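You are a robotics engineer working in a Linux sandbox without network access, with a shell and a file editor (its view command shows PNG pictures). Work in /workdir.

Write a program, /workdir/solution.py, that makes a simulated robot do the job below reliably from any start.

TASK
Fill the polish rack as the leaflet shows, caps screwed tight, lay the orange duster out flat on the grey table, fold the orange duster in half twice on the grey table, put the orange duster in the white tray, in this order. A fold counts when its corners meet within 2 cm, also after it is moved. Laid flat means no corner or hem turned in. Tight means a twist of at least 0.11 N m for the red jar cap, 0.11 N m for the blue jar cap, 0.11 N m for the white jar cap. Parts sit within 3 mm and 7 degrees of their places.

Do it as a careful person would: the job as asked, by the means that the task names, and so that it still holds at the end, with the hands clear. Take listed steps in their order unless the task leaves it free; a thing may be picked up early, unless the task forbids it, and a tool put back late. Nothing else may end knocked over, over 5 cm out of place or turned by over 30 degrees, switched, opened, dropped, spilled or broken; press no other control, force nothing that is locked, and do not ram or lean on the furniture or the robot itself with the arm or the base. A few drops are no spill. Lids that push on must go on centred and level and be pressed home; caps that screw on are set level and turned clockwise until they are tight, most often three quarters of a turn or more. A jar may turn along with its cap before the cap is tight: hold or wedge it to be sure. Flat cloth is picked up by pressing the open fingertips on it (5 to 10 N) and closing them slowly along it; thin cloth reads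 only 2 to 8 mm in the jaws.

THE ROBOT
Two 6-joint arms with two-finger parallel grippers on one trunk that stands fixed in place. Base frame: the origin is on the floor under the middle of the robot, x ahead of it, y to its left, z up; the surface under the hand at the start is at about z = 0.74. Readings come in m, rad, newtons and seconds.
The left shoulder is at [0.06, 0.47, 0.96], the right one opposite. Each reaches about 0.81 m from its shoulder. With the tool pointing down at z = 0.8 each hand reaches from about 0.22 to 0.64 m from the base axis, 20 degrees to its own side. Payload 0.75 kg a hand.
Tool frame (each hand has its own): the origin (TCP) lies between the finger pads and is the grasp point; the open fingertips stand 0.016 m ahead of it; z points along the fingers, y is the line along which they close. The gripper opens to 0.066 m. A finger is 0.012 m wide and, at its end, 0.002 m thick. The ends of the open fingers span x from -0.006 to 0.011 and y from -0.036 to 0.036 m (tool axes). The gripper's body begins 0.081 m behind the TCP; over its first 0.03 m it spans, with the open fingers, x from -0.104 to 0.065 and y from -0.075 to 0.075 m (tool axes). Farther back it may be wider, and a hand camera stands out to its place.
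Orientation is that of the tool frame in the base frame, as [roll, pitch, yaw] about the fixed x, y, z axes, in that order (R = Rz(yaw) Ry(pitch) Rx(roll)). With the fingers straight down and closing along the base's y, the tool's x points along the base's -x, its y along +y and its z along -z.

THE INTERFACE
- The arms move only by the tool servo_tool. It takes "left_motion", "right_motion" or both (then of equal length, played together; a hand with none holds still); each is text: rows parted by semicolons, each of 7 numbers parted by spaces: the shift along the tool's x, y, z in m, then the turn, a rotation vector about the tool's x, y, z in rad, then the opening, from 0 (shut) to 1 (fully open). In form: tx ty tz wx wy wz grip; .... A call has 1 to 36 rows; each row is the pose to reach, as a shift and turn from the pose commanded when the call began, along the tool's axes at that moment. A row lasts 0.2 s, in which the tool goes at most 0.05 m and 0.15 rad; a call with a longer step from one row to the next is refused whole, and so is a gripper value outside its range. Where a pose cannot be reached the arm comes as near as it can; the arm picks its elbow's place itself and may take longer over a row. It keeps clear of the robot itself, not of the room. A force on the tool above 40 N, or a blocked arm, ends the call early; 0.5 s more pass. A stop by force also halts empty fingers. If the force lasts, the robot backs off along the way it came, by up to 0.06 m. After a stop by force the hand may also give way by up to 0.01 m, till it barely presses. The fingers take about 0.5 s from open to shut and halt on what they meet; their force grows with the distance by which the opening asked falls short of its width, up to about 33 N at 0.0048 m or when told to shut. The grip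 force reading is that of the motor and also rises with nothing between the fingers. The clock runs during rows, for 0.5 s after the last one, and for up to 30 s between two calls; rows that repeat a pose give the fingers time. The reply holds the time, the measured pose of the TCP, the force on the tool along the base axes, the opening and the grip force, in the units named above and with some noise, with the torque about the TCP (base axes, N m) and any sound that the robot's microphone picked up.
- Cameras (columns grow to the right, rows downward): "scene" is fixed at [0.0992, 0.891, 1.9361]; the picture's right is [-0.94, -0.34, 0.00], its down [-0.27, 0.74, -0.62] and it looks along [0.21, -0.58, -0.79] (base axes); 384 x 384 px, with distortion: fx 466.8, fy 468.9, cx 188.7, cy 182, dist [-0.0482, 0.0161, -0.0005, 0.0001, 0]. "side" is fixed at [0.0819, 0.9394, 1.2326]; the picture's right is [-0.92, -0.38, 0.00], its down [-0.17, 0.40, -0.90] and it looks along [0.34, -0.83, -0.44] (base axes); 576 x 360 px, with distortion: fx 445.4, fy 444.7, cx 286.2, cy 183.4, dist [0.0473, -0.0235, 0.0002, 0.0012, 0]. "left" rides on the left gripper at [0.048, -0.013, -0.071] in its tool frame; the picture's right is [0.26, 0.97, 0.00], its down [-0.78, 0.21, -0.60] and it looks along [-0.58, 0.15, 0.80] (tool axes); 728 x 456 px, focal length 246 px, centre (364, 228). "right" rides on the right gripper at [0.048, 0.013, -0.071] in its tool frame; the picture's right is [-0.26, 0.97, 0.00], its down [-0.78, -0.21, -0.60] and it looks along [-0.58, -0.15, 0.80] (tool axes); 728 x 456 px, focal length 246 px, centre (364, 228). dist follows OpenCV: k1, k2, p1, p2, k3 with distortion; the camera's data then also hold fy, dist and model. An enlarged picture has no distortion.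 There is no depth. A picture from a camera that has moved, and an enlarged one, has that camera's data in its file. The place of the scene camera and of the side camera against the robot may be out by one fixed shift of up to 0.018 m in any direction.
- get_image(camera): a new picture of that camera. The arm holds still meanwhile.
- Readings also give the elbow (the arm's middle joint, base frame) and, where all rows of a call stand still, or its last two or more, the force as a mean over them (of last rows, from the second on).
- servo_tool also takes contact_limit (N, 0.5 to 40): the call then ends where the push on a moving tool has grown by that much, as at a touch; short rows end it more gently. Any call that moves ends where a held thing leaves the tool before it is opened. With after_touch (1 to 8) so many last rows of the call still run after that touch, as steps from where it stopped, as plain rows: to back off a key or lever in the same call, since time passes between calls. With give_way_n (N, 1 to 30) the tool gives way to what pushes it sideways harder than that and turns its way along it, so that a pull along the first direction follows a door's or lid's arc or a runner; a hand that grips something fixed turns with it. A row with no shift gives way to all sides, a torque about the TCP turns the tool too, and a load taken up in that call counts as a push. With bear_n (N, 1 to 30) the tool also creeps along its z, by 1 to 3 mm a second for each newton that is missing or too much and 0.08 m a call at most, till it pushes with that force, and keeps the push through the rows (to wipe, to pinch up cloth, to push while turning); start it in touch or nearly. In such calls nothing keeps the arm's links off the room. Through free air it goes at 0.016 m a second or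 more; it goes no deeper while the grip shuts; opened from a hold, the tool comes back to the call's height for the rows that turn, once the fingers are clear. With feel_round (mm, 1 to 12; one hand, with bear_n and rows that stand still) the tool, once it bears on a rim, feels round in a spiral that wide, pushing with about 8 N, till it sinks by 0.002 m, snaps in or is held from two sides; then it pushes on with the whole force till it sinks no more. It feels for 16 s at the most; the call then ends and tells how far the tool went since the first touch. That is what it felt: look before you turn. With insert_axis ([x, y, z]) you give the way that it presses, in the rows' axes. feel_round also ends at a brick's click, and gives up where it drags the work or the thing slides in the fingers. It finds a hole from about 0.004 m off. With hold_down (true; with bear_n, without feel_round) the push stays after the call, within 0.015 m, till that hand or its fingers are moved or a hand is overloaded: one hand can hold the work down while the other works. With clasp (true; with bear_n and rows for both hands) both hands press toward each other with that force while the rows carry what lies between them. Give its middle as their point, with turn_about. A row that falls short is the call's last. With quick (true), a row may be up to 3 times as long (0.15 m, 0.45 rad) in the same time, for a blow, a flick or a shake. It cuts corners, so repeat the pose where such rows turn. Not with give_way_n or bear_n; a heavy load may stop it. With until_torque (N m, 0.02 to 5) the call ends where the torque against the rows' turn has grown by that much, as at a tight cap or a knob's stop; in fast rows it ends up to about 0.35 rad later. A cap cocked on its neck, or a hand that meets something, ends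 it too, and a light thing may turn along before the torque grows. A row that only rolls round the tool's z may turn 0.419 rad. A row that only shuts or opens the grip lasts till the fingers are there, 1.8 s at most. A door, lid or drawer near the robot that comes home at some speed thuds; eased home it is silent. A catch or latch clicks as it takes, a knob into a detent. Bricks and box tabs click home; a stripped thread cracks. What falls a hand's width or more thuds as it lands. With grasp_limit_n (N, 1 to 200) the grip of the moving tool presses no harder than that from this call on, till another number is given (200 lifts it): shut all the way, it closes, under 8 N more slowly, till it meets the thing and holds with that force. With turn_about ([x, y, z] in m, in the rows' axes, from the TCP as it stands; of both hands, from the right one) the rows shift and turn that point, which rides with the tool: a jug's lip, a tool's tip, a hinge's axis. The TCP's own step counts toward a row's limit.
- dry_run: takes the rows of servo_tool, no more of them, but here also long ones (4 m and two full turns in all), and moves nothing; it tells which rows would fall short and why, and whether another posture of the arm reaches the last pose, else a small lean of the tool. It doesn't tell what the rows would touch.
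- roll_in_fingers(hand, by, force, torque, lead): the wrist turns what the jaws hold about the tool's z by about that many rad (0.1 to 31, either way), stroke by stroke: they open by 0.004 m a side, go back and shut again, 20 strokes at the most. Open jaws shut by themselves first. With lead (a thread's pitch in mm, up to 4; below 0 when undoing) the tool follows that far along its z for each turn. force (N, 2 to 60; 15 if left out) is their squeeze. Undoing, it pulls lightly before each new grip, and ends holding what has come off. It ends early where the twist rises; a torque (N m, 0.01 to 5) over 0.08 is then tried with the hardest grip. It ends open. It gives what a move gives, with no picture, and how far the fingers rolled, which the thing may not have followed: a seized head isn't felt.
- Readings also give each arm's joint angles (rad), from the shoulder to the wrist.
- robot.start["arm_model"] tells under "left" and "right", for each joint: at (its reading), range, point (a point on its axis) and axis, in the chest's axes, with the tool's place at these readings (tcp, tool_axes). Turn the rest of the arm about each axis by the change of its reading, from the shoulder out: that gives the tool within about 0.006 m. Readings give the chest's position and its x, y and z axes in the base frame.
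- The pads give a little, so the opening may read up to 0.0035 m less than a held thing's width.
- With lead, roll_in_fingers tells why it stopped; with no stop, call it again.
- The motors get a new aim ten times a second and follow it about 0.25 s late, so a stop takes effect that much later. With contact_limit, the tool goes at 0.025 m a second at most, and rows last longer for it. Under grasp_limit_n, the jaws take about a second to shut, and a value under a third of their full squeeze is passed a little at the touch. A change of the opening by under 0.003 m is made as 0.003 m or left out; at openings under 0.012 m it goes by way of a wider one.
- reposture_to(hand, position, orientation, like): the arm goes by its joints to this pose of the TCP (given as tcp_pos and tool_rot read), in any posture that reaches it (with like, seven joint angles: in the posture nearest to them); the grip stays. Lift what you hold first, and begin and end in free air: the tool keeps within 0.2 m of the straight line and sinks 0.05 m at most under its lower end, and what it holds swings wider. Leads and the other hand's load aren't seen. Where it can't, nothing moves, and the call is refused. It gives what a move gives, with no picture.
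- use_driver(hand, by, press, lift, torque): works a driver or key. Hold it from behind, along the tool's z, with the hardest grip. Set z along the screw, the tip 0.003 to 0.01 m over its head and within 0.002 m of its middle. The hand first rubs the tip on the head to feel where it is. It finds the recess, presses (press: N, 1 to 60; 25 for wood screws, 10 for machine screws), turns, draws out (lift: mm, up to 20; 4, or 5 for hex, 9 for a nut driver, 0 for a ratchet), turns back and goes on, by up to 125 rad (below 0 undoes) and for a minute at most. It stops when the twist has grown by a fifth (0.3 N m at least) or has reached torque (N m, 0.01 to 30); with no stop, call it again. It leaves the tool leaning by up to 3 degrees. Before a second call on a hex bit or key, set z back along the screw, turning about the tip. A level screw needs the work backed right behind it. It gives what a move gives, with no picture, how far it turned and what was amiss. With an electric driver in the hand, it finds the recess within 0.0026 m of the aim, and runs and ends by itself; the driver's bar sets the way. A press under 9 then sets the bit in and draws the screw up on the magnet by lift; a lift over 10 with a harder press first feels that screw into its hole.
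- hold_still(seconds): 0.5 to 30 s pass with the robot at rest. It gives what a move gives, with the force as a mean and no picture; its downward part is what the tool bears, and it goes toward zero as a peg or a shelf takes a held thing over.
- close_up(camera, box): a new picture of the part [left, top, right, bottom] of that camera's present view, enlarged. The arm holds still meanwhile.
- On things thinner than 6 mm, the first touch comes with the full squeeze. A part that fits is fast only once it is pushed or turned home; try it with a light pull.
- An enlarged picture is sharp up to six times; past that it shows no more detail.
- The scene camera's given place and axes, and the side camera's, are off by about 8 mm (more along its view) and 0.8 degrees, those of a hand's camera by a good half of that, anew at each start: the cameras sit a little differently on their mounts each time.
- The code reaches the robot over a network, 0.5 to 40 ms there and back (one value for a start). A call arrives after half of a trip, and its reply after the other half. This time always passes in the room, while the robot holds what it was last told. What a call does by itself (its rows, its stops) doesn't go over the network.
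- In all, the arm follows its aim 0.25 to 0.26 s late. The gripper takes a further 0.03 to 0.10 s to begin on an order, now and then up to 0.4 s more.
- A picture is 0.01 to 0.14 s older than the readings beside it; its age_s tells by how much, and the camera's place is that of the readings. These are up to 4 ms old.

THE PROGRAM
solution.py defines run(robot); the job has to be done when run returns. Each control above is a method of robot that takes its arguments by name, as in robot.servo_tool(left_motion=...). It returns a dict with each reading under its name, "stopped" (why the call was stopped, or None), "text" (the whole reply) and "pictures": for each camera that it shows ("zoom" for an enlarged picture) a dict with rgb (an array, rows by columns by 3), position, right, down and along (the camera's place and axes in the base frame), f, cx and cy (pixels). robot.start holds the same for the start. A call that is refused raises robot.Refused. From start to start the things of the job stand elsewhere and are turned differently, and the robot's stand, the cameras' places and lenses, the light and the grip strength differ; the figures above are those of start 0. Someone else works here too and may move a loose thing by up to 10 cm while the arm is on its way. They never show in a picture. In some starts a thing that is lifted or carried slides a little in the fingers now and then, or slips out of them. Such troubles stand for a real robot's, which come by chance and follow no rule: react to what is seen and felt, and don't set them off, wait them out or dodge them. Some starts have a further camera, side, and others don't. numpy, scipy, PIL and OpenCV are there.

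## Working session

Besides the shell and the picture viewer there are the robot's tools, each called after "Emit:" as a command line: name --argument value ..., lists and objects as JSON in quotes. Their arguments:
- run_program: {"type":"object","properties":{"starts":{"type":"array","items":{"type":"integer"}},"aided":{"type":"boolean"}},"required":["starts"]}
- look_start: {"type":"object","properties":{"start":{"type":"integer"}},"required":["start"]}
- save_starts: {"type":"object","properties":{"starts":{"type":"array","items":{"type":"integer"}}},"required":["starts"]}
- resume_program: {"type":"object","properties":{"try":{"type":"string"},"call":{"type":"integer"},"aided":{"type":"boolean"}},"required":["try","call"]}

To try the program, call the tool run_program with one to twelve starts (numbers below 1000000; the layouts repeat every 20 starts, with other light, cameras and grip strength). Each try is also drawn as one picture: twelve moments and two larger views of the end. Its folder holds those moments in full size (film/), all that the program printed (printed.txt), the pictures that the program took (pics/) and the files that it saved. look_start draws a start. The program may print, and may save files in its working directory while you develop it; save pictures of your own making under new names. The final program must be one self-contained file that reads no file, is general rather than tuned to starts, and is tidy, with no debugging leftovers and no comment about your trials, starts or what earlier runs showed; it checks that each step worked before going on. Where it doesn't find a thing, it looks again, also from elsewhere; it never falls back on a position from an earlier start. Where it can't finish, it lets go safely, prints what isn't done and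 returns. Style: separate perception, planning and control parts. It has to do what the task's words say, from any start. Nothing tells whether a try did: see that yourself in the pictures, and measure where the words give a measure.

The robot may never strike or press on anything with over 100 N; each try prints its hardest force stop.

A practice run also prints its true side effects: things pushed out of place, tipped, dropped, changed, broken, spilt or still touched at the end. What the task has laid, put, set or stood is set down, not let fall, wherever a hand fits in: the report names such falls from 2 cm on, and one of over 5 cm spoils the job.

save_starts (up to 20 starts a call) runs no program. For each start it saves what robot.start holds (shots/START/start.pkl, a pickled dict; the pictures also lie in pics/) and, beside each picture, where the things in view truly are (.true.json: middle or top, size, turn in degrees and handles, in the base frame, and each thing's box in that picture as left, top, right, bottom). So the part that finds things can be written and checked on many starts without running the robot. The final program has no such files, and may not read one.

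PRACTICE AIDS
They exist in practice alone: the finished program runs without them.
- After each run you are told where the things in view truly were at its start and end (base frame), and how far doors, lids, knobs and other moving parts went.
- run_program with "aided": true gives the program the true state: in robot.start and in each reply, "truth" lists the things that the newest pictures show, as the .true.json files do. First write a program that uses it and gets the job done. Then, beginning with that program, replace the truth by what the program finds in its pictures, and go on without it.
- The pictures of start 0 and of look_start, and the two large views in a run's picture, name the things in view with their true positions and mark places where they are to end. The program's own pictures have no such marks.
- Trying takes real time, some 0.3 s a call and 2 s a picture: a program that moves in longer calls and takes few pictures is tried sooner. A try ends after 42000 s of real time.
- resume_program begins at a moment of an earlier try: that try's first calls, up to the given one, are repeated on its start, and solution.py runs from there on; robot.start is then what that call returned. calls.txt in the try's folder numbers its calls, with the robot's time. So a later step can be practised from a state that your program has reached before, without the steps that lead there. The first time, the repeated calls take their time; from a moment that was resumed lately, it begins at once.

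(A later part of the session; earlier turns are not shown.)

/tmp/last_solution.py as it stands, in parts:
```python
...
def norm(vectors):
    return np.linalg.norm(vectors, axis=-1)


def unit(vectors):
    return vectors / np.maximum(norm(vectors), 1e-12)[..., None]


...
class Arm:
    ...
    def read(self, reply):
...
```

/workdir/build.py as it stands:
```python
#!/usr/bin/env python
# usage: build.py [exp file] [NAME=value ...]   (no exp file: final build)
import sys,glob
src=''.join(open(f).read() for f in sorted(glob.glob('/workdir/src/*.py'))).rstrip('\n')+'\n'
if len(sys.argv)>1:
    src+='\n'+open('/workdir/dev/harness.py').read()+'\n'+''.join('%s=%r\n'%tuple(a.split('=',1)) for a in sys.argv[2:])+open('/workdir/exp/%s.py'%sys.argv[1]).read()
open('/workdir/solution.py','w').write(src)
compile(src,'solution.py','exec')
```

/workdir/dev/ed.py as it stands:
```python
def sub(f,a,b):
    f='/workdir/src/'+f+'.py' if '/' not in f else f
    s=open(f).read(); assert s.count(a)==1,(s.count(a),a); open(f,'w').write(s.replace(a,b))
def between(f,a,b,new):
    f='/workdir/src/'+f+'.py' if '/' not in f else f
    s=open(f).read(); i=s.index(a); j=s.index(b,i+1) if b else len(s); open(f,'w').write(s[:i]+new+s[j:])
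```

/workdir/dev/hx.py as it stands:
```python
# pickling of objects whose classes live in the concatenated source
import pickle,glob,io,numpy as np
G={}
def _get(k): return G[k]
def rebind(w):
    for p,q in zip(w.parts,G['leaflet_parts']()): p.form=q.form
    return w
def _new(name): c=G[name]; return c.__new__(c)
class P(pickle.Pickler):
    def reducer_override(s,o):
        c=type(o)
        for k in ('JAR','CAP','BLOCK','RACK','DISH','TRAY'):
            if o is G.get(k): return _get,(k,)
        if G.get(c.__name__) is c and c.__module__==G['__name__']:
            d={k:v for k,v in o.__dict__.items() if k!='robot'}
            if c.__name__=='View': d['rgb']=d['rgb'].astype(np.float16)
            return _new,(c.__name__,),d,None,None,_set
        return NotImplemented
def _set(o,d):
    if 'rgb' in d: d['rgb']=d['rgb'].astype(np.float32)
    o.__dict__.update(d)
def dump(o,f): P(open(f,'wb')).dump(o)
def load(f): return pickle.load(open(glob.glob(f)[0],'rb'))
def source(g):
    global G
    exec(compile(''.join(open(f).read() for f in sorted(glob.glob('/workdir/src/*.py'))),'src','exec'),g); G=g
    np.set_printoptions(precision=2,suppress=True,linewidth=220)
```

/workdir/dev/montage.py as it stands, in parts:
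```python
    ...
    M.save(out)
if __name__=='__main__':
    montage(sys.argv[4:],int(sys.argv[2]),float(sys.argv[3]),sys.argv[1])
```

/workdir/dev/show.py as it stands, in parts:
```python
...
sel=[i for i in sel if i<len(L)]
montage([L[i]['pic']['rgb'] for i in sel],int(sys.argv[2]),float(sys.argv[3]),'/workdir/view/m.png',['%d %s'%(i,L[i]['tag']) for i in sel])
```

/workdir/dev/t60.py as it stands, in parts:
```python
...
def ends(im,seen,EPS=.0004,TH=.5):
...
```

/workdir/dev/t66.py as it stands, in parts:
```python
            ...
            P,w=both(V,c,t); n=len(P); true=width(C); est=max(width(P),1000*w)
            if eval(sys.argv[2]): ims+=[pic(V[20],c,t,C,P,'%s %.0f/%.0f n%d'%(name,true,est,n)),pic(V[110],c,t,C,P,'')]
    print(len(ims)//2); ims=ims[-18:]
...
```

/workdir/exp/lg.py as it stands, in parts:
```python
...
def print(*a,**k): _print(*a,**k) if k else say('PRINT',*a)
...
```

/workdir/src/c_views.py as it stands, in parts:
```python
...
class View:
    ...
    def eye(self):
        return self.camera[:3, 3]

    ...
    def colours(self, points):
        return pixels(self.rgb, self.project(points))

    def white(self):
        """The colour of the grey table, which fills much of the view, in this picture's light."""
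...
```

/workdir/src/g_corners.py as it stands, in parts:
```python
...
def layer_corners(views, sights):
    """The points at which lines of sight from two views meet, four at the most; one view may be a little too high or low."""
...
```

```bash
cd /workdir && cat > dev/lint.py <<'E'
import builtins,glob,symtable,re
src=''.join(open(f).read() for f in sorted(glob.glob('/workdir/src/*.py')))
st=symtable.symtable(src,'x','exec'); top={s.get_name() for s in st.get_symbols() if s.is_assigned() or s.is_imported() or s.is_namespace()}
used=set()
def walk(s):
    for y in s.get_symbols():
        if y.is_global() and y.is_referenced(): used.add(y.get_name())
    for c in s.get_children(): walk(c)
walk(st); print('undefined',used-top-set(dir(builtins))); print('unused',{n for n in top-used if len(re.findall(r'\b'+n+r'\b',src))<2})
print('unused methods',[m for m in re.findall(r'^    def (\w+)',src,re.M) if not m.startswith('__') and len(re.findall(r'\b'+m+r'\b',src))<2])
print('unknown methods',{m for m in re.findall(r'self\.(?:body\.|bench\.)?(\w+)\(',src) if 'def '+m not in src})
print('lines',src.count('\n'),'longest',max(map(len,src.split('\n'))))
E
cat > dev/t65.py <<'E'
"""corner gate against the truth: t65.py RUNGLOB [condition for pictures]"""
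import sys,glob,pickle,os; sys.path.insert(0,'/workdir/dev')
import hx; hx.source(globals())
np.set_printoptions(precision=1,suppress=True,linewidth=200)
CF='/tmp/ends.pkl'; CACHE=pickle.load(open(CF,'rb')) if os.path.exists(CF) and 'new' not in sys.argv else {}
_he=hem_ends
def hem_ends(v,c,o):
    k=tuple(v.eye.round(6))
    if k not in CACHE: CACHE[k]=_he(v,c,o)
    return CACHE[k]
def width(P): return 1000*norm((P[:,None]-P)[...,:2]).max(initial=0)
def both(V,c,t):
    vs=[V[20],V[110]]; o=t+np.cross(Z,t); S=[hem_ends(v,c,o) for v in vs]; return layer_corners(vs,S),max(width(r[l>.6]) for r,l in S)
def items(pat):
    for f in sorted(glob.glob('/workdir/runs/%s/v/*.ins'%pat)):
        V,C,c,t,stage=hx.load(f); V=dict(V)
        if C is not None and 20 in V and 110 in V: yield f[14:17]+'.'+f[23:26]+':'+f[-9:-5],V,C,c,t,stage
def pic(v,c,t,P,txt):
    o=t+np.cross(Z,t); ac=unit(np.cross(Z,v.eye-c)); ac*=np.sign(ac@o); axes=.00025*np.array([ac,-Z]); org=c-[160,160]@axes; pts=org+np.mgrid[:280,:280].T@axes
    im=np.ascontiguousarray((255*np.clip(v.colours(pts)/v.white()*.7,0,1)**.7).astype(np.uint8)[...,::-1]); n=np.cross(ac,Z)
    def px(Q): r=Q-v.eye; Q=v.eye+r*((c-v.eye)@n/(r@n)); return tuple((axes@(Q-org)/.00025**2).astype(int))
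    for r,p in zip(*hem_ends(v,c,o)):
        if p>.1: q=px(v.eye+r); cv2.circle(im,q,6,(0,255,0)); cv2.putText(im,'%d'%(p*100),(q[0]+8,q[1]+4),0,.35,(0,0,0))
    for Q in P: cv2.circle(im,px(Q),2,(255,0,0),-1)
    cv2.putText(im,txt,(3,12),0,.4,(255,255,255)); return im
if __name__=='__main__':
    rows=[]; ims=[]
    for name,V,C,c,t,stage in items(sys.argv[1]):
        P,w=both(V,c,t); n=len(P); true=width(C); est=max(width(P),w); rows.append((stage,n,true,est,name))
        if len(sys.argv)>2 and sys.argv[2]!='new' and eval(sys.argv[2]): ims+=[pic(V[20],c,t,P,'%s %.0f/%.0f n%d'%(name,true,est,n)),pic(V[110],c,t,P,stage)]
    pickle.dump(CACHE,open(CF,'wb'))
    for st in('shove','tow'):
        for n in range(5):
            r=[x for x in rows if x[0]==st and x[1]==n]
            if r: print(st,n,len(r),' '.join('%.0f:%+.1f%s'%(x[2],x[3]-x[2],'(%s)'%x[4] if abs(x[3]-x[2])>2 and min(x[2:4])<21 else '') for x in sorted(r,key=lambda x:x[2]) if min(x[2:4])<23))
    if ims:
        print(len(ims)//2); ims=ims[-18:]
        while len(ims)%6: ims.append(ims[0]*0)
        cv2.imwrite('/workdir/view/m.png',np.vstack([np.hstack(ims[i:i+6]) for i in range(0,len(ims),6)]))
E
python - <<'E'
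exec(open('/workdir/dev/ed.py').read())
between('/workdir/src/c_views.py',"    def on_plane","    def hide","")
E
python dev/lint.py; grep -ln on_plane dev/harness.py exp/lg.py
mkdir -p dev/src_v115 && cp src/*.py dev/src_v115/; rm -rf runs/0[0-8]*/v; du -sh runs; ./build.py r3; sync
```

```text
undefined set()
unused set()
unused methods []
unknown methods {'likeness'}
lines 2479 longest 156
27G	runs
```

Emit:
run_program --starts '[600,603,604,606,608,609,611,613,614,617,618,619]' --aided true

```text
start 600: the program ran to its end; ended at 3708 s after 1783 calls; force stops 0; side effects: none; picture: runs/116_start600/film.png
truly, at the start (base frame, m): coarse compound jar middle [0.435, 0.398, 0.773], turned -90.0 degrees; fine compound jar middle [0.435, 0.336, 0.773], turned -90.0 degrees; finish compound jar middle [0.435, 0.46, 0.773], turned -90.0 degrees; rough sanding block middle [0.4, 0.243, 0.774], turned -90.0 degrees; smooth sanding block middle [0.4, 0.289, 0.774], turned -90.0 degrees; red jar cap middle [0.365, 0.336, 0.753], turned 90.0 degrees; blue jar cap middle [0.318, 0.485, 0.752], turned -142.0 degrees; white jar cap middle [0.365, 0.398, 0.753], turned 90.0 degrees; orange duster middle [0.37, -0.2, 0.764], its own corners [[0.382, -0.18, 0.747], [0.447, -0.255, 0.75], [0.416, -0.161, 0.789], [0.269, -0.097, 0.782]], 31% lying open; grey table top [0.598, 0.045, 0.74], turned -90.0 degrees; linen tray top [0.657, -0.304, 0.744], turned -96.0 degrees; blue dish middle [0.398, -0.204, 0.755], turned -86.0 degrees; hard rubber board middle [0.46, 0.355, 0.743], turned -90.0 degrees; white tray middle [0.657, -0.304, 0.752], turned -96.0 degrees; beech polish rack middle [0.53, 0.355, 0.759], turned -90.0 degrees
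truly, at the end (base frame, m): coarse compound jar middle [0.537, 0.451, 0.783], turned -93.0 degrees; fine compound jar middle [0.536, 0.391, 0.783], turned -93.0 degrees; finish compound jar middle [0.536, 0.331, 0.783], turned 177.0 degrees; rough sanding block middle [0.535, 0.283, 0.784], turned -90.0 degrees; smooth sanding block middle [0.534, 0.243, 0.784], turned -91.0 degrees; red jar cap middle [0.537, 0.451, 0.806], turned -78.0 degrees; blue jar cap middle [0.536, 0.391, 0.806], turned 33.0 degrees; white jar cap middle [0.536, 0.331, 0.806], turned -94.0 degrees; orange duster middle [0.66, -0.308, 0.756], its own corners [[0.601, -0.241, 0.747], [0.595, -0.24, 0.752], [0.588, -0.246, 0.763], [0.605, -0.242, 0.77]], 28% lying open; grey table top [0.598, 0.045, 0.74], turned -90.0 degrees; linen tray top [0.659, -0.304, 0.744], turned -96.0 degrees; hard rubber board middle [0.46, 0.355, 0.743], turned -90.0 degrees; beech polish rack middle [0.531, 0.355, 0.759], turned -91.0 degrees

start 603: the program ran to its end; ended at 3561 s after 1701 calls; force stops 1, the hardest at 40 N; side effects: none; picture: runs/116_start603/film.png
truly, at the start (base frame, m): coarse compound jar middle [0.485, 0.348, 0.773], turned -90.0 degrees; fine compound jar middle [0.485, 0.286, 0.773], turned -90.0 degrees; finish compound jar middle [0.487, 0.426, 0.773], turned 33.0 degrees; rough sanding block middle [0.45, 0.193, 0.774], turned -90.0 degrees; smooth sanding block middle [0.45, 0.239, 0.774], turned -90.0 degrees; red jar cap middle [0.415, 0.286, 0.753], turned 90.0 degrees; blue jar cap middle [0.396, 0.398, 0.753], turned -22.0 degrees; white jar cap middle [0.415, 0.348, 0.753], turned 90.0 degrees; orange duster middle [0.421, -0.36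, 0.764], its own corners [[0.435, -0.342, 0.747], [0.493, -0.422, 0.75], [0.471, -0.326, 0.789], [0.331, -0.248, 0.782]], 32% lying open; grey table top [0.648, -0.005, 0.74], turned -90.0 degrees; linen tray top [0.684, -0.386, 0.744], turned -90.0 degrees; hard rubber board middle [0.51, 0.305, 0.743], turned -90.0 degrees; beech polish rack middle [0.58, 0.305, 0.759], turned -90.0 degrees; blue dish middle [0.448, -0.367, 0.755], turned -91.0 degrees
truly, at the end (base frame, m): coarse compound jar middle [0.586, 0.401, 0.783], turned -93.0 degrees; fine compound jar middle [0.586, 0.341, 0.783], turned -93.0 degrees; finish compound jar middle [0.585, 0.281, 0.783], turned -3.0 degrees; rough sanding block middle [0.585, 0.233, 0.784], turned -90.0 degrees; smooth sanding block middle [0.585, 0.192, 0.784], turned -90.0 degrees; red jar cap middle [0.586, 0.401, 0.806], turned -64.0 degrees; blue jar cap middle [0.586, 0.341, 0.806], turned -173.0 degrees; white jar cap middle [0.585, 0.281, 0.806], turned -93.0 degrees; orange duster middle [0.699, -0.38, 0.755], its own corners [[0.638, -0.308, 0.753], [0.63, -0.314, 0.764], [0.645, -0.323, 0.77], [0.642, -0.309, 0.747]], 27% lying open; grey table top [0.648, -0.005, 0.74], turned -90.0 degrees; linen tray top [0.687, -0.386, 0.744], turned -91.0 degrees; blue dish middle [0.448, -0.371, 0.755], turned -91.0 degrees

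start 604: the program ran to its end; ended at 3779 s after 1836 calls; force stops 1, the hardest at 40 N; side effects: none; picture: runs/116_start604/film.png
truly, at the start (base frame, m): coarse compound jar middle [0.435, 0.298, 0.773], turned -90.0 degrees; fine compound jar middle [0.435, 0.236, 0.773], turned -90.0 degrees; finish compound jar middle [0.308, 0.325, 0.77], turned 61.0 degrees; rough sanding block middle [0.4, 0.143, 0.774], turned -90.0 degrees; smooth sanding block middle [0.4, 0.189, 0.774], turned -90.0 degrees; red jar cap middle [0.365, 0.236, 0.753], turned 90.0 degrees; blue jar cap middle [0.444, 0.403, 0.753], turned -163.0 degrees; white jar cap middle [0.365, 0.298, 0.753], turned 90.0 degrees; orange duster middle [0.369, -0.39, 0.764], its own corners [[0.382, -0.372, 0.747], [0.442, -0.451, 0.75], [0.418, -0.355, 0.789], [0.276, -0.28, 0.782]], 32% lying open; grey table top [0.598, -0.055, 0.74], turned -90.0 degrees; linen tray top [0.652, -0.408, 0.744], turned -96.0 degrees; hard rubber board middle [0.46, 0.255, 0.743], turned -90.0 degrees; beech polish rack middle [0.53, 0.255, 0.759], turned -90.0 degrees; blue dish middle [0.396, -0.397, 0.755], turned -90.0 degrees
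truly, at the end (base frame, m): coarse compound jar middle [0.538, 0.35, 0.783], turned -93.0 degrees; fine compound jar middle [0.537, 0.291, 0.783], turned -91.0 degrees; finish compound jar middle [0.536, 0.23, 0.783], turned 86.0 degrees; rough sanding block middle [0.535, 0.183, 0.784], turned -91.0 degrees; smooth sanding block middle [0.535, 0.143, 0.784], turned -91.0 degrees; red jar cap middle [0.538, 0.35, 0.806], turned -62.0 degrees; blue jar cap middle [0.537, 0.291, 0.806], turned -75.0 degrees; white jar cap middle [0.536, 0.23, 0.806], turned -51.0 degrees; orange duster middle [0.652, -0.417, 0.756], its own corners [[0.594, -0.341, 0.751], [0.603, -0.345, 0.747], [0.607, -0.345, 0.766], [0.591, -0.34, 0.759]], 28% lying open; grey table top [0.598, -0.055, 0.74], turned -90.0 degrees; linen tray top [0.645, -0.41, 0.744], turned -96.0 degrees; blue dish middle [0.396, -0.397, 0.755], turned -90.0 degrees

start 606: the program ran to its end; ended at 3903 s after 1884 calls; force stops 0; side effects: none; picture: runs/116_start606/film.png
truly, at the start (base frame, m): coarse compound jar middle [0.472, 0.376, 0.773], turned 147.0 degrees; fine compound jar middle [0.485, 0.286, 0.773], turned -90.0 degrees; finish compound jar middle [0.472, 0.439, 0.773], turned 147.0 degrees; rough sanding block middle [0.45, 0.193, 0.774], turned -90.0 degrees; smooth sanding block middle [0.45, 0.239, 0.774], turned -90.0 degrees; red jar cap middle [0.415, 0.286, 0.753], turned 90.0 degrees; blue jar cap middle [0.367, 0.413, 0.752], turned 105.0 degrees; white jar cap middle [0.415, 0.348, 0.753], turned 90.0 degrees; orange duster middle [0.406, -0.215, 0.764], its own corners [[0.421, -0.197, 0.747], [0.477, -0.278, 0.75], [0.457, -0.182, 0.789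], [0.319, -0.1, 0.782]], 32% lying open; grey table top [0.648, -0.005, 0.74], turned -90.0 degrees; linen tray top [0.699, -0.365, 0.744], turned -104.0 degrees; blue dish middle [0.434, -0.222, 0.755], turned -92.0 degrees; hard rubber board middle [0.51, 0.305, 0.743], turned -90.0 degrees; beech polish rack middle [0.58, 0.305, 0.759], turned -90.0 degrees
truly, at the end (base frame, m): coarse compound jar middle [0.587, 0.401, 0.783], turned 87.0 degrees; fine compound jar middle [0.586, 0.341, 0.783], turned -93.0 degrees; finish compound jar middle [0.585, 0.281, 0.783], turned 87.0 degrees; rough sanding block middle [0.585, 0.233, 0.784], turned -91.0 degrees; smooth sanding block middle [0.585, 0.193, 0.784], turned -91.0 degrees; red jar cap middle [0.587, 0.401, 0.806], turned -78.0 degrees; blue jar cap middle [0.586, 0.341, 0.806], turned -152.0 degrees; white jar cap middle [0.585, 0.281, 0.806], turned 164.0 degrees; orange duster middle [0.707, -0.37, 0.756], its own corners [[0.659, -0.289, 0.751], [0.668, -0.292, 0.747], [0.668, -0.297, 0.767], [0.657, -0.285, 0.764]], 28% lying open; grey table top [0.648, -0.005, 0.74], turned -90.0 degrees; linen tray top [0.697, -0.363, 0.744], turned -103.0 degrees; hard rubber board middle [0.511, 0.305, 0.743], turned -90.0 degrees

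start 608: the program ran to its end; ended at 3850 s after 1847 calls; force stops 0; side effects: none; picture: runs/116_start608/film.png
truly, at the start (base frame, m): coarse compound jar middle [0.435, 0.398, 0.773], turned -90.0 degrees; fine compound jar middle [0.435, 0.336, 0.773], turned -90.0 degrees; finish compound jar middle [0.447, 0.494, 0.773], turned -64.0 degrees; rough sanding block middle [0.4, 0.243, 0.774], turned -90.0 degrees; smooth sanding block middle [0.4, 0.289, 0.774], turned -90.0 degrees; red jar cap middle [0.365, 0.336, 0.753], turned 90.0 degrees; blue jar cap middle [0.319, 0.5, 0.751], turned 70.0 degrees; white jar cap middle [0.379, 0.425, 0.753], turned 113.0 degrees; orange duster middle [0.38, -0.173, 0.764], its own corners [[0.394, -0.155, 0.747], [0.452, -0.235, 0.75], [0.43, -0.139, 0.789], [0.29, -0.061, 0.782]], 32% lying open; grey table top [0.598, 0.045, 0.74], turned -90.0 degrees; linen tray top [0.65, -0.311, 0.744], turned -96.0 degrees; hard rubber board middle [0.46, 0.355, 0.743], turned -90.0 degrees; blue dish middle [0.408, -0.18, 0.755], turned -91.0 degrees; beech polish rack middle [0.53, 0.355, 0.759], turned -90.0 degrees
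truly, at the end (base frame, m): coarse compound jar middle [0.533, 0.449, 0.783], turned -92.0 degrees; fine compound jar middle [0.534, 0.389, 0.783], turned -92.0 degrees; finish compound jar middle [0.534, 0.329, 0.783], turned -92.0 degrees; rough sanding block middle [0.534, 0.281, 0.784], turned -89.0 degrees; smooth sanding block middle [0.535, 0.241, 0.784], turned -90.0 degrees; red jar cap middle [0.533, 0.449, 0.806], turned -76.0 degrees; blue jar cap middle [0.534, 0.389, 0.806], turned 101.0 degrees; white jar cap middle [0.534, 0.329, 0.806], turned -70.0 degrees; orange duster middle [0.657, -0.317, 0.755], its own corners [[0.593, -0.245, 0.76], [0.605, -0.258, 0.768], [0.603, -0.246, 0.747], [0.595, -0.243, 0.752]], 28% lying open; grey table top [0.598, 0.045, 0.74], turned -90.0 degrees; linen tray top [0.65, -0.311, 0.744], turned -95.0 degrees; hard rubber board middle [0.46, 0.354, 0.743], turned -90.0 degrees; beech polish rack middle [0.529, 0.353, 0.759], turned -90.0 degrees

start 609: the program ran to its end; ended at 3645 s after 1749 calls; force stops 0; side effects: none; picture: runs/116_start609/film.png
truly, at the start (base frame, m): coarse compound jar middle [0.485, 0.348, 0.773], turned -90.0 degrees; fine compound jar middle [0.485, 0.286, 0.773], turned -90.0 degrees; finish compound jar middle [0.485, 0.41, 0.773], turned -90.0 degrees; rough sanding block middle [0.45, 0.193, 0.774], turned -90.0 degrees; smooth sanding block middle [0.361, 0.422, 0.768], turned 2.0 degrees; red jar cap middle [0.415, 0.286, 0.753], turned 90.0 degrees; blue jar cap middle [0.424, 0.406, 0.753], turned -122.0 degrees; white jar cap middle [0.415, 0.348, 0.753], turned 90.0 degrees; orange duster middle [0.411, -0.347, 0.764], its own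 corners [[0.425, -0.328, 0.747], [0.483, -0.409, 0.75], [0.461, -0.313, 0.789], [0.321, -0.235, 0.782]], 32% lying open; grey table top [0.648, -0.005, 0.74], turned -90.0 degrees; linen tray top [0.708, -0.369, 0.744], turned -101.0 degrees; blue dish middle [0.439, -0.354, 0.755], turned -91.0 degrees; hard rubber board middle [0.51, 0.305, 0.743], turned -90.0 degrees
truly, at the end (base frame, m): coarse compound jar middle [0.586, 0.401, 0.783], turned -93.0 degrees; fine compound jar middle [0.586, 0.341, 0.783], turned -93.0 degrees; finish compound jar middle [0.586, 0.28, 0.783], turned 177.0 degrees; rough sanding block middle [0.586, 0.233, 0.784], turned -90.0 degrees; smooth sanding block middle [0.587, 0.192, 0.784], turned 90.0 degrees; red jar cap middle [0.586, 0.401, 0.806], turned -77.0 degrees; blue jar cap middle [0.586, 0.341, 0.806], turned 56.0 degrees; white jar cap middle [0.586, 0.28, 0.806], turned -92.0 degrees; orange duster middle [0.721, -0.372, 0.756], its own corners [[0.672, -0.293, 0.752], [0.676, -0.289, 0.767], [0.695, -0.289, 0.769], [0.678, -0.296, 0.747]], 29% lying open; grey table top [0.648, -0.005, 0.74], turned -90.0 degrees; linen tray top [0.709, -0.368, 0.744], turned -101.0 degrees; blue dish middle [0.435, -0.353, 0.755], turned -91.0 degrees

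start 611: the program ran to its end; ended at 3434 s after 1594 calls; force stops 0; side effects: none; picture: runs/116_start611/film.png
truly, at the start (base frame, m): coarse compound jar middle [0.485, 0.348, 0.773], turned -90.0 degrees; fine compound jar middle [0.485, 0.286, 0.773], turned -90.0 degrees; finish compound jar middle [0.356, 0.437, 0.77], turned 83.0 degrees; rough sanding block middle [0.45, 0.193, 0.774], turned -90.0 degrees; smooth sanding block middle [0.45, 0.239, 0.774], turned -90.0 degrees; red jar cap middle [0.415, 0.286, 0.753], turned 90.0 degrees; blue jar cap middle [0.415, 0.41, 0.753], turned 90.0 degrees; white jar cap middle [0.415, 0.348, 0.753], turned 90.0 degrees; orange duster middle [0.405, -0.29, 0.764], its own corners [[0.418, -0.272, 0.747], [0.478, -0.351, 0.75], [0.454, -0.255, 0.789], [0.313, -0.179, 0.782]], 32% lying open; grey table top [0.648, -0.005, 0.74], turned -90.0 degrees; linen tray top [0.695, -0.361, 0.744], turned -99.0 degrees; blue dish middle [0.432, -0.297, 0.755], turned -90.0 degrees; hard rubber board middle [0.51, 0.305, 0.743], turned -90.0 degrees; beech polish rack middle [0.58, 0.305, 0.759], turned -90.0 degrees
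truly, at the end (base frame, m): coarse compound jar middle [0.586, 0.401, 0.783], turned -93.0 degrees; fine compound jar middle [0.585, 0.341, 0.783], turned -94.0 degrees; finish compound jar middle [0.584, 0.281, 0.783], turned -4.0 degrees; rough sanding block middle [0.583, 0.233, 0.784], turned -91.0 degrees; smooth sanding block middle [0.582, 0.193, 0.784], turned -91.0 degrees; red jar cap middle [0.586, 0.401, 0.806], turned -78.0 degrees; blue jar cap middle [0.585, 0.341, 0.806], turned -94.0 degrees; white jar cap middle [0.584, 0.281, 0.806], turned -94.0 degrees; orange duster middle [0.702, -0.367, 0.756], its own corners [[0.651, -0.285, 0.752], [0.647, -0.287, 0.766], [0.663, -0.293, 0.769], [0.658, -0.29, 0.747]], 28% lying open; grey table top [0.648, -0.005, 0.74], turned -90.0 degrees; linen tray top [0.694, -0.36, 0.744], turned -98.0 degrees; blue dish middle [0.436, -0.296, 0.755], turned -90.0 degrees

start 613: the program ran to its end; ended at 3554 s after 1772 calls; force stops 0; side effects: none; picture: runs/116_start613/film.png
truly, at the start (base frame, m): coarse compound jar middle [0.485, 0.348, 0.773], turned -90.0 degrees; fine compound jar middle [0.485, 0.286, 0.773], turned -90.0 degrees; finish compound jar middle [0.475, 0.443, 0.773], turned -74.0 degrees; rough sanding block middle [0.45, 0.193, 0.774], turned -90.0 degrees; smooth sanding block middle [0.45, 0.239, 0.774], turned -90.0 degrees; red jar cap middle [0.415, 0.286, 0.753], turned 90.0 degrees; blue jar cap middle [0.382, 0.419, 0.753], turned -94.0 degrees; white jar cap middle [0.415, 0.348, 0.753], turned 90.0 degrees; orange duster middle [0.42, -0.316, 0.764], its own corners [[0.431, -0.296, 0.747], [0.499, -0.368, 0.75], [0.465, -0.276, 0.789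], [0.316, -0.217, 0.782]], 32% lying open; grey table top [0.648, -0.005, 0.74], turned -90.0 degrees; linen tray top [0.7, -0.362, 0.744], turned -95.0 degrees; blue dish middle [0.448, -0.319, 0.755], turned -83.0 degrees
truly, at the end (base frame, m): coarse compound jar middle [0.588, 0.401, 0.783], turned -92.0 degrees; fine compound jar middle [0.587, 0.341, 0.783], turned -93.0 degrees; finish compound jar middle [0.587, 0.281, 0.783], turned -93.0 degrees; rough sanding block middle [0.587, 0.232, 0.784], turned -90.0 degrees; smooth sanding block middle [0.586, 0.193, 0.784], turned -90.0 degrees; red jar cap middle [0.588, 0.401, 0.806], turned -77.0 degrees; blue jar cap middle [0.587, 0.341, 0.806], turned 81.0 degrees; white jar cap middle [0.587, 0.281, 0.806], turned -94.0 degrees; orange duster middle [0.709, -0.368, 0.756], its own corners [[0.661, -0.292, 0.747], [0.652, -0.291, 0.752], [0.645, -0.298, 0.76], [0.658, -0.304, 0.765]], 28% lying open; grey table top [0.648, -0.005, 0.74], turned -90.0 degrees; linen tray top [0.703, -0.361, 0.744], turned -95.0 degrees; blue dish middle [0.455, -0.319, 0.755], turned -83.0 degrees

start 614: the program ran to its end; ended at 3472 s after 1647 calls; force stops 0; side effects: none; picture: runs/116_start614/film.png
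truly, at the start (base frame, m): coarse compound jar middle [0.435, 0.298, 0.773], turned -90.0 degrees; fine compound jar middle [0.435, 0.236, 0.773], turned -90.0 degrees; finish compound jar middle [0.375, 0.415, 0.77], turned -27.0 degrees; rough sanding block middle [0.4, 0.143, 0.774], turned -90.0 degrees; smooth sanding block middle [0.4, 0.189, 0.774], turned -90.0 degrees; red jar cap middle [0.365, 0.236, 0.753], turned 90.0 degrees; blue jar cap middle [0.316, 0.41, 0.751], turned 109.0 degrees; white jar cap middle [0.365, 0.298, 0.753], turned 90.0 degrees; orange duster middle [0.372, -0.37, 0.764], its own corners [[0.384, -0.35, 0.747], [0.448, -0.427, 0.75], [0.42, -0.332, 0.789], [0.274, -0.264, 0.782]], 32% lying open; grey table top [0.598, -0.055, 0.74], turned -90.0 degrees; linen tray top [0.648, -0.439, 0.744], turned -82.0 degrees; hard rubber board middle [0.46, 0.255, 0.743], turned -90.0 degrees; beech polish rack middle [0.53, 0.255, 0.759], turned -90.0 degrees; blue dish middle [0.4, -0.375, 0.755], turned -87.0 degrees
truly, at the end (base frame, m): coarse compound jar middle [0.537, 0.35, 0.783], turned -93.0 degrees; fine compound jar middle [0.538, 0.29, 0.783], turned -91.0 degrees; finish compound jar middle [0.537, 0.23, 0.783], turned -93.0 degrees; rough sanding block middle [0.537, 0.182, 0.784], turned -90.0 degrees; smooth sanding block middle [0.538, 0.142, 0.784], turned -90.0 degrees; red jar cap middle [0.537, 0.35, 0.806], turned -62.0 degrees; blue jar cap middle [0.538, 0.29, 0.806], turned 166.0 degrees; white jar cap middle [0.537, 0.23, 0.806], turned -92.0 degrees; orange duster middle [0.649, -0.446, 0.756], its own corners [[0.573, -0.402, 0.747], [0.567, -0.396, 0.751], [0.563, -0.404, 0.763], [0.582, -0.396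, 0.767]], 28% lying open; grey table top [0.598, -0.055, 0.74], turned -90.0 degrees; linen tray top [0.648, -0.44, 0.744], turned -81.0 degrees; blue dish middle [0.402, -0.373, 0.755], turned -88.0 degrees

start 617: the program ran to its end; ended at 3625 s after 1782 calls; force stops 0; side effects: none; picture: runs/116_start617/film.png
truly, at the start (base frame, m): coarse compound jar middle [0.435, 0.298, 0.773], turned -90.0 degrees; fine compound jar middle [0.435, 0.236, 0.773], turned -90.0 degrees; finish compound jar middle [0.43, 0.389, 0.773], turned 95.0 degrees; rough sanding block middle [0.4, 0.143, 0.774], turned -90.0 degrees; smooth sanding block middle [0.4, 0.189, 0.774], turned -90.0 degrees; red jar cap middle [0.365, 0.236, 0.753], turned 90.0 degrees; blue jar cap middle [0.315, 0.414, 0.747], turned 138.0 degrees; white jar cap middle [0.351, 0.34, 0.753], turned -15.0 degrees; orange duster middle [0.357, -0.366, 0.764], its own corners [[0.37, -0.347, 0.747], [0.433, -0.423, 0.75], [0.405, -0.328, 0.789], [0.259, -0.261, 0.782]], 31% lying open; grey table top [0.598, -0.055, 0.74], turned -90.0 degrees; linen tray top [0.638, -0.409, 0.744], turned -90.0 degrees; hard rubber board middle [0.46, 0.255, 0.743], turned -90.0 degrees; beech polish rack middle [0.53, 0.255, 0.759], turned -90.0 degrees; blue dish middle [0.385, -0.371, 0.755], turned -87.0 degrees; white tray middle [0.638, -0.409, 0.752], turned -90.0 degrees
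truly, at the end (base frame, m): coarse compound jar middle [0.536, 0.35, 0.783], turned -93.0 degrees; fine compound jar middle [0.535, 0.29, 0.783], turned -91.0 degrees; finish compound jar middle [0.534, 0.23, 0.783], turned -3.0 degrees; rough sanding block middle [0.535, 0.182, 0.784], turned 89.0 degrees; smooth sanding block middle [0.533, 0.142, 0.784], turned -91.0 degrees; red jar cap middle [0.536, 0.35, 0.806], turned -63.0 degrees; blue jar cap middle [0.535, 0.29, 0.806], turned -43.0 degrees; white jar cap middle [0.534, 0.23, 0.806], turned 162.0 degrees; orange duster middle [0.632, -0.42, 0.755], its own corners [[0.56, -0.364, 0.747], [0.557, -0.36, 0.752], [0.553, -0.368, 0.763], [0.575, -0.364, 0.768]], 27% lying open; grey table top [0.598, -0.055, 0.74], turned -90.0 degrees; linen tray top [0.634, -0.411, 0.744], turned -89.0 degrees; blue dish middle [0.384, -0.37, 0.755], turned -87.0 degrees

start 618: the program ran to its end; ended at 3499 s after 1697 calls; force stops 0; side effects: none; picture: runs/116_start618/film.png
truly, at the start (base frame, m): coarse compound jar middle [0.485, 0.348, 0.773], turned -90.0 degrees; fine compound jar middle [0.485, 0.286, 0.773], turned -90.0 degrees; finish compound jar middle [0.495, 0.43, 0.773], turned 155.0 degrees; rough sanding block middle [0.45, 0.193, 0.774], turned -90.0 degrees; smooth sanding block middle [0.45, 0.239, 0.774], turned -90.0 degrees; red jar cap middle [0.415, 0.286, 0.753], turned 90.0 degrees; blue jar cap middle [0.361, 0.345, 0.751], turned -148.0 degrees; white jar cap middle [0.415, 0.348, 0.753], turned 90.0 degrees; orange duster middle [0.432, -0.251, 0.764], its own corners [[0.448, -0.234, 0.747], [0.498, -0.319, 0.75], [0.486, -0.222, 0.789], [0.353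, -0.131, 0.782]], 31% lying open; grey table top [0.648, -0.005, 0.74], turned -90.0 degrees; linen tray top [0.71, -0.387, 0.744], turned -87.0 degrees; hard rubber board middle [0.51, 0.305, 0.743], turned -90.0 degrees; beech polish rack middle [0.58, 0.305, 0.759], turned -90.0 degrees; blue dish middle [0.459, -0.26, 0.755], turned -97.0 degrees
truly, at the end (base frame, m): coarse compound jar middle [0.59, 0.401, 0.783], turned -2.0 degrees; fine compound jar middle [0.59, 0.341, 0.783], turned -92.0 degrees; finish compound jar middle [0.59, 0.281, 0.783], turned 89.0 degrees; rough sanding block middle [0.59, 0.232, 0.784], turned -90.0 degrees; smooth sanding block middle [0.591, 0.193, 0.784], turned -90.0 degrees; red jar cap middle [0.59, 0.401, 0.806], turned -95.0 degrees; blue jar cap middle [0.59, 0.341, 0.806], turned 31.0 degrees; white jar cap middle [0.59, 0.281, 0.806], turned -106.0 degrees; orange duster middle [0.722, -0.394, 0.755], its own corners [[0.658, -0.329, 0.747], [0.654, -0.326, 0.752], [0.648, -0.338, 0.763], [0.666, -0.338, 0.766]], 29% lying open; grey table top [0.648, -0.005, 0.74], turned -90.0 degrees; linen tray top [0.713, -0.388, 0.744], turned -87.0 degrees; hard rubber board middle [0.511, 0.305, 0.743], turned -90.0 degrees

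start 619: the program ran to its end; ended at 3775 s after 1878 calls; force stops 1, the hardest at 40 N; side effects: none; picture: runs/116_start619/film.png
truly, at the start (base frame, m): coarse compound jar middle [0.435, 0.498, 0.773], turned -90.0 degrees; fine compound jar middle [0.435, 0.436, 0.773], turned -90.0 degrees; finish compound jar middle [0.426, 0.572, 0.773], turned 14.0 degrees; rough sanding block middle [0.4, 0.343, 0.774], turned -90.0 degrees; smooth sanding block middle [0.4, 0.389, 0.774], turned -90.0 degrees; red jar cap middle [0.365, 0.436, 0.753], turned 90.0 degrees; blue jar cap middle [0.345, 0.542, 0.753], turned -3.0 degrees; white jar cap middle [0.365, 0.498, 0.753], turned 90.0 degrees; orange duster middle [0.364, -0.126, 0.764], its own corners [[0.377, -0.107, 0.747], [0.439, -0.184, 0.75], [0.413, -0.089, 0.789], [0.269, -0.018, 0.782]], 32% lying open; grey table top [0.598, 0.145, 0.74], turned -90.0 degrees; linen tray top [0.625, -0.195, 0.744], turned -90.0 degrees; blue dish middle [0.392, -0.131, 0.755], turned -88.0 degrees; white tray middle [0.625, -0.195, 0.752], turned -90.0 degrees; hard rubber board middle [0.46, 0.455, 0.743], turned -90.0 degrees; beech polish rack middle [0.53, 0.455, 0.759], turned -90.0 degrees
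truly, at the end (base frame, m): coarse compound jar middle [0.535, 0.551, 0.783], turned -3.0 degrees; fine compound jar middle [0.534, 0.491, 0.783], turned -93.0 degrees; finish compound jar middle [0.534, 0.431, 0.783], turned -91.0 degrees; rough sanding block middle [0.534, 0.383, 0.784], turned -90.0 degrees; smooth sanding block middle [0.533, 0.343, 0.784], turned -90.0 degrees; red jar cap middle [0.535, 0.551, 0.806], turned -78.0 degrees; blue jar cap middle [0.534, 0.491, 0.806], turned -157.0 degrees; white jar cap middle [0.534, 0.431, 0.806], turned -106.0 degrees; orange duster middle [0.629, -0.203, 0.755], its own corners [[0.565, -0.134, 0.752], [0.559, -0.137, 0.764], [0.577, -0.139, 0.767], [0.567, -0.136, 0.747]], 28% lying open; grey table top [0.598, 0.145, 0.74], turned -90.0 degrees; linen tray top [0.627, -0.197, 0.744], turned -91.0 degrees; hard rubber board middle [0.46, 0.455, 0.743], turned -90.0 degrees; beech polish rack middle [0.529, 0.455, 0.759], turned -90.0 degrees
```

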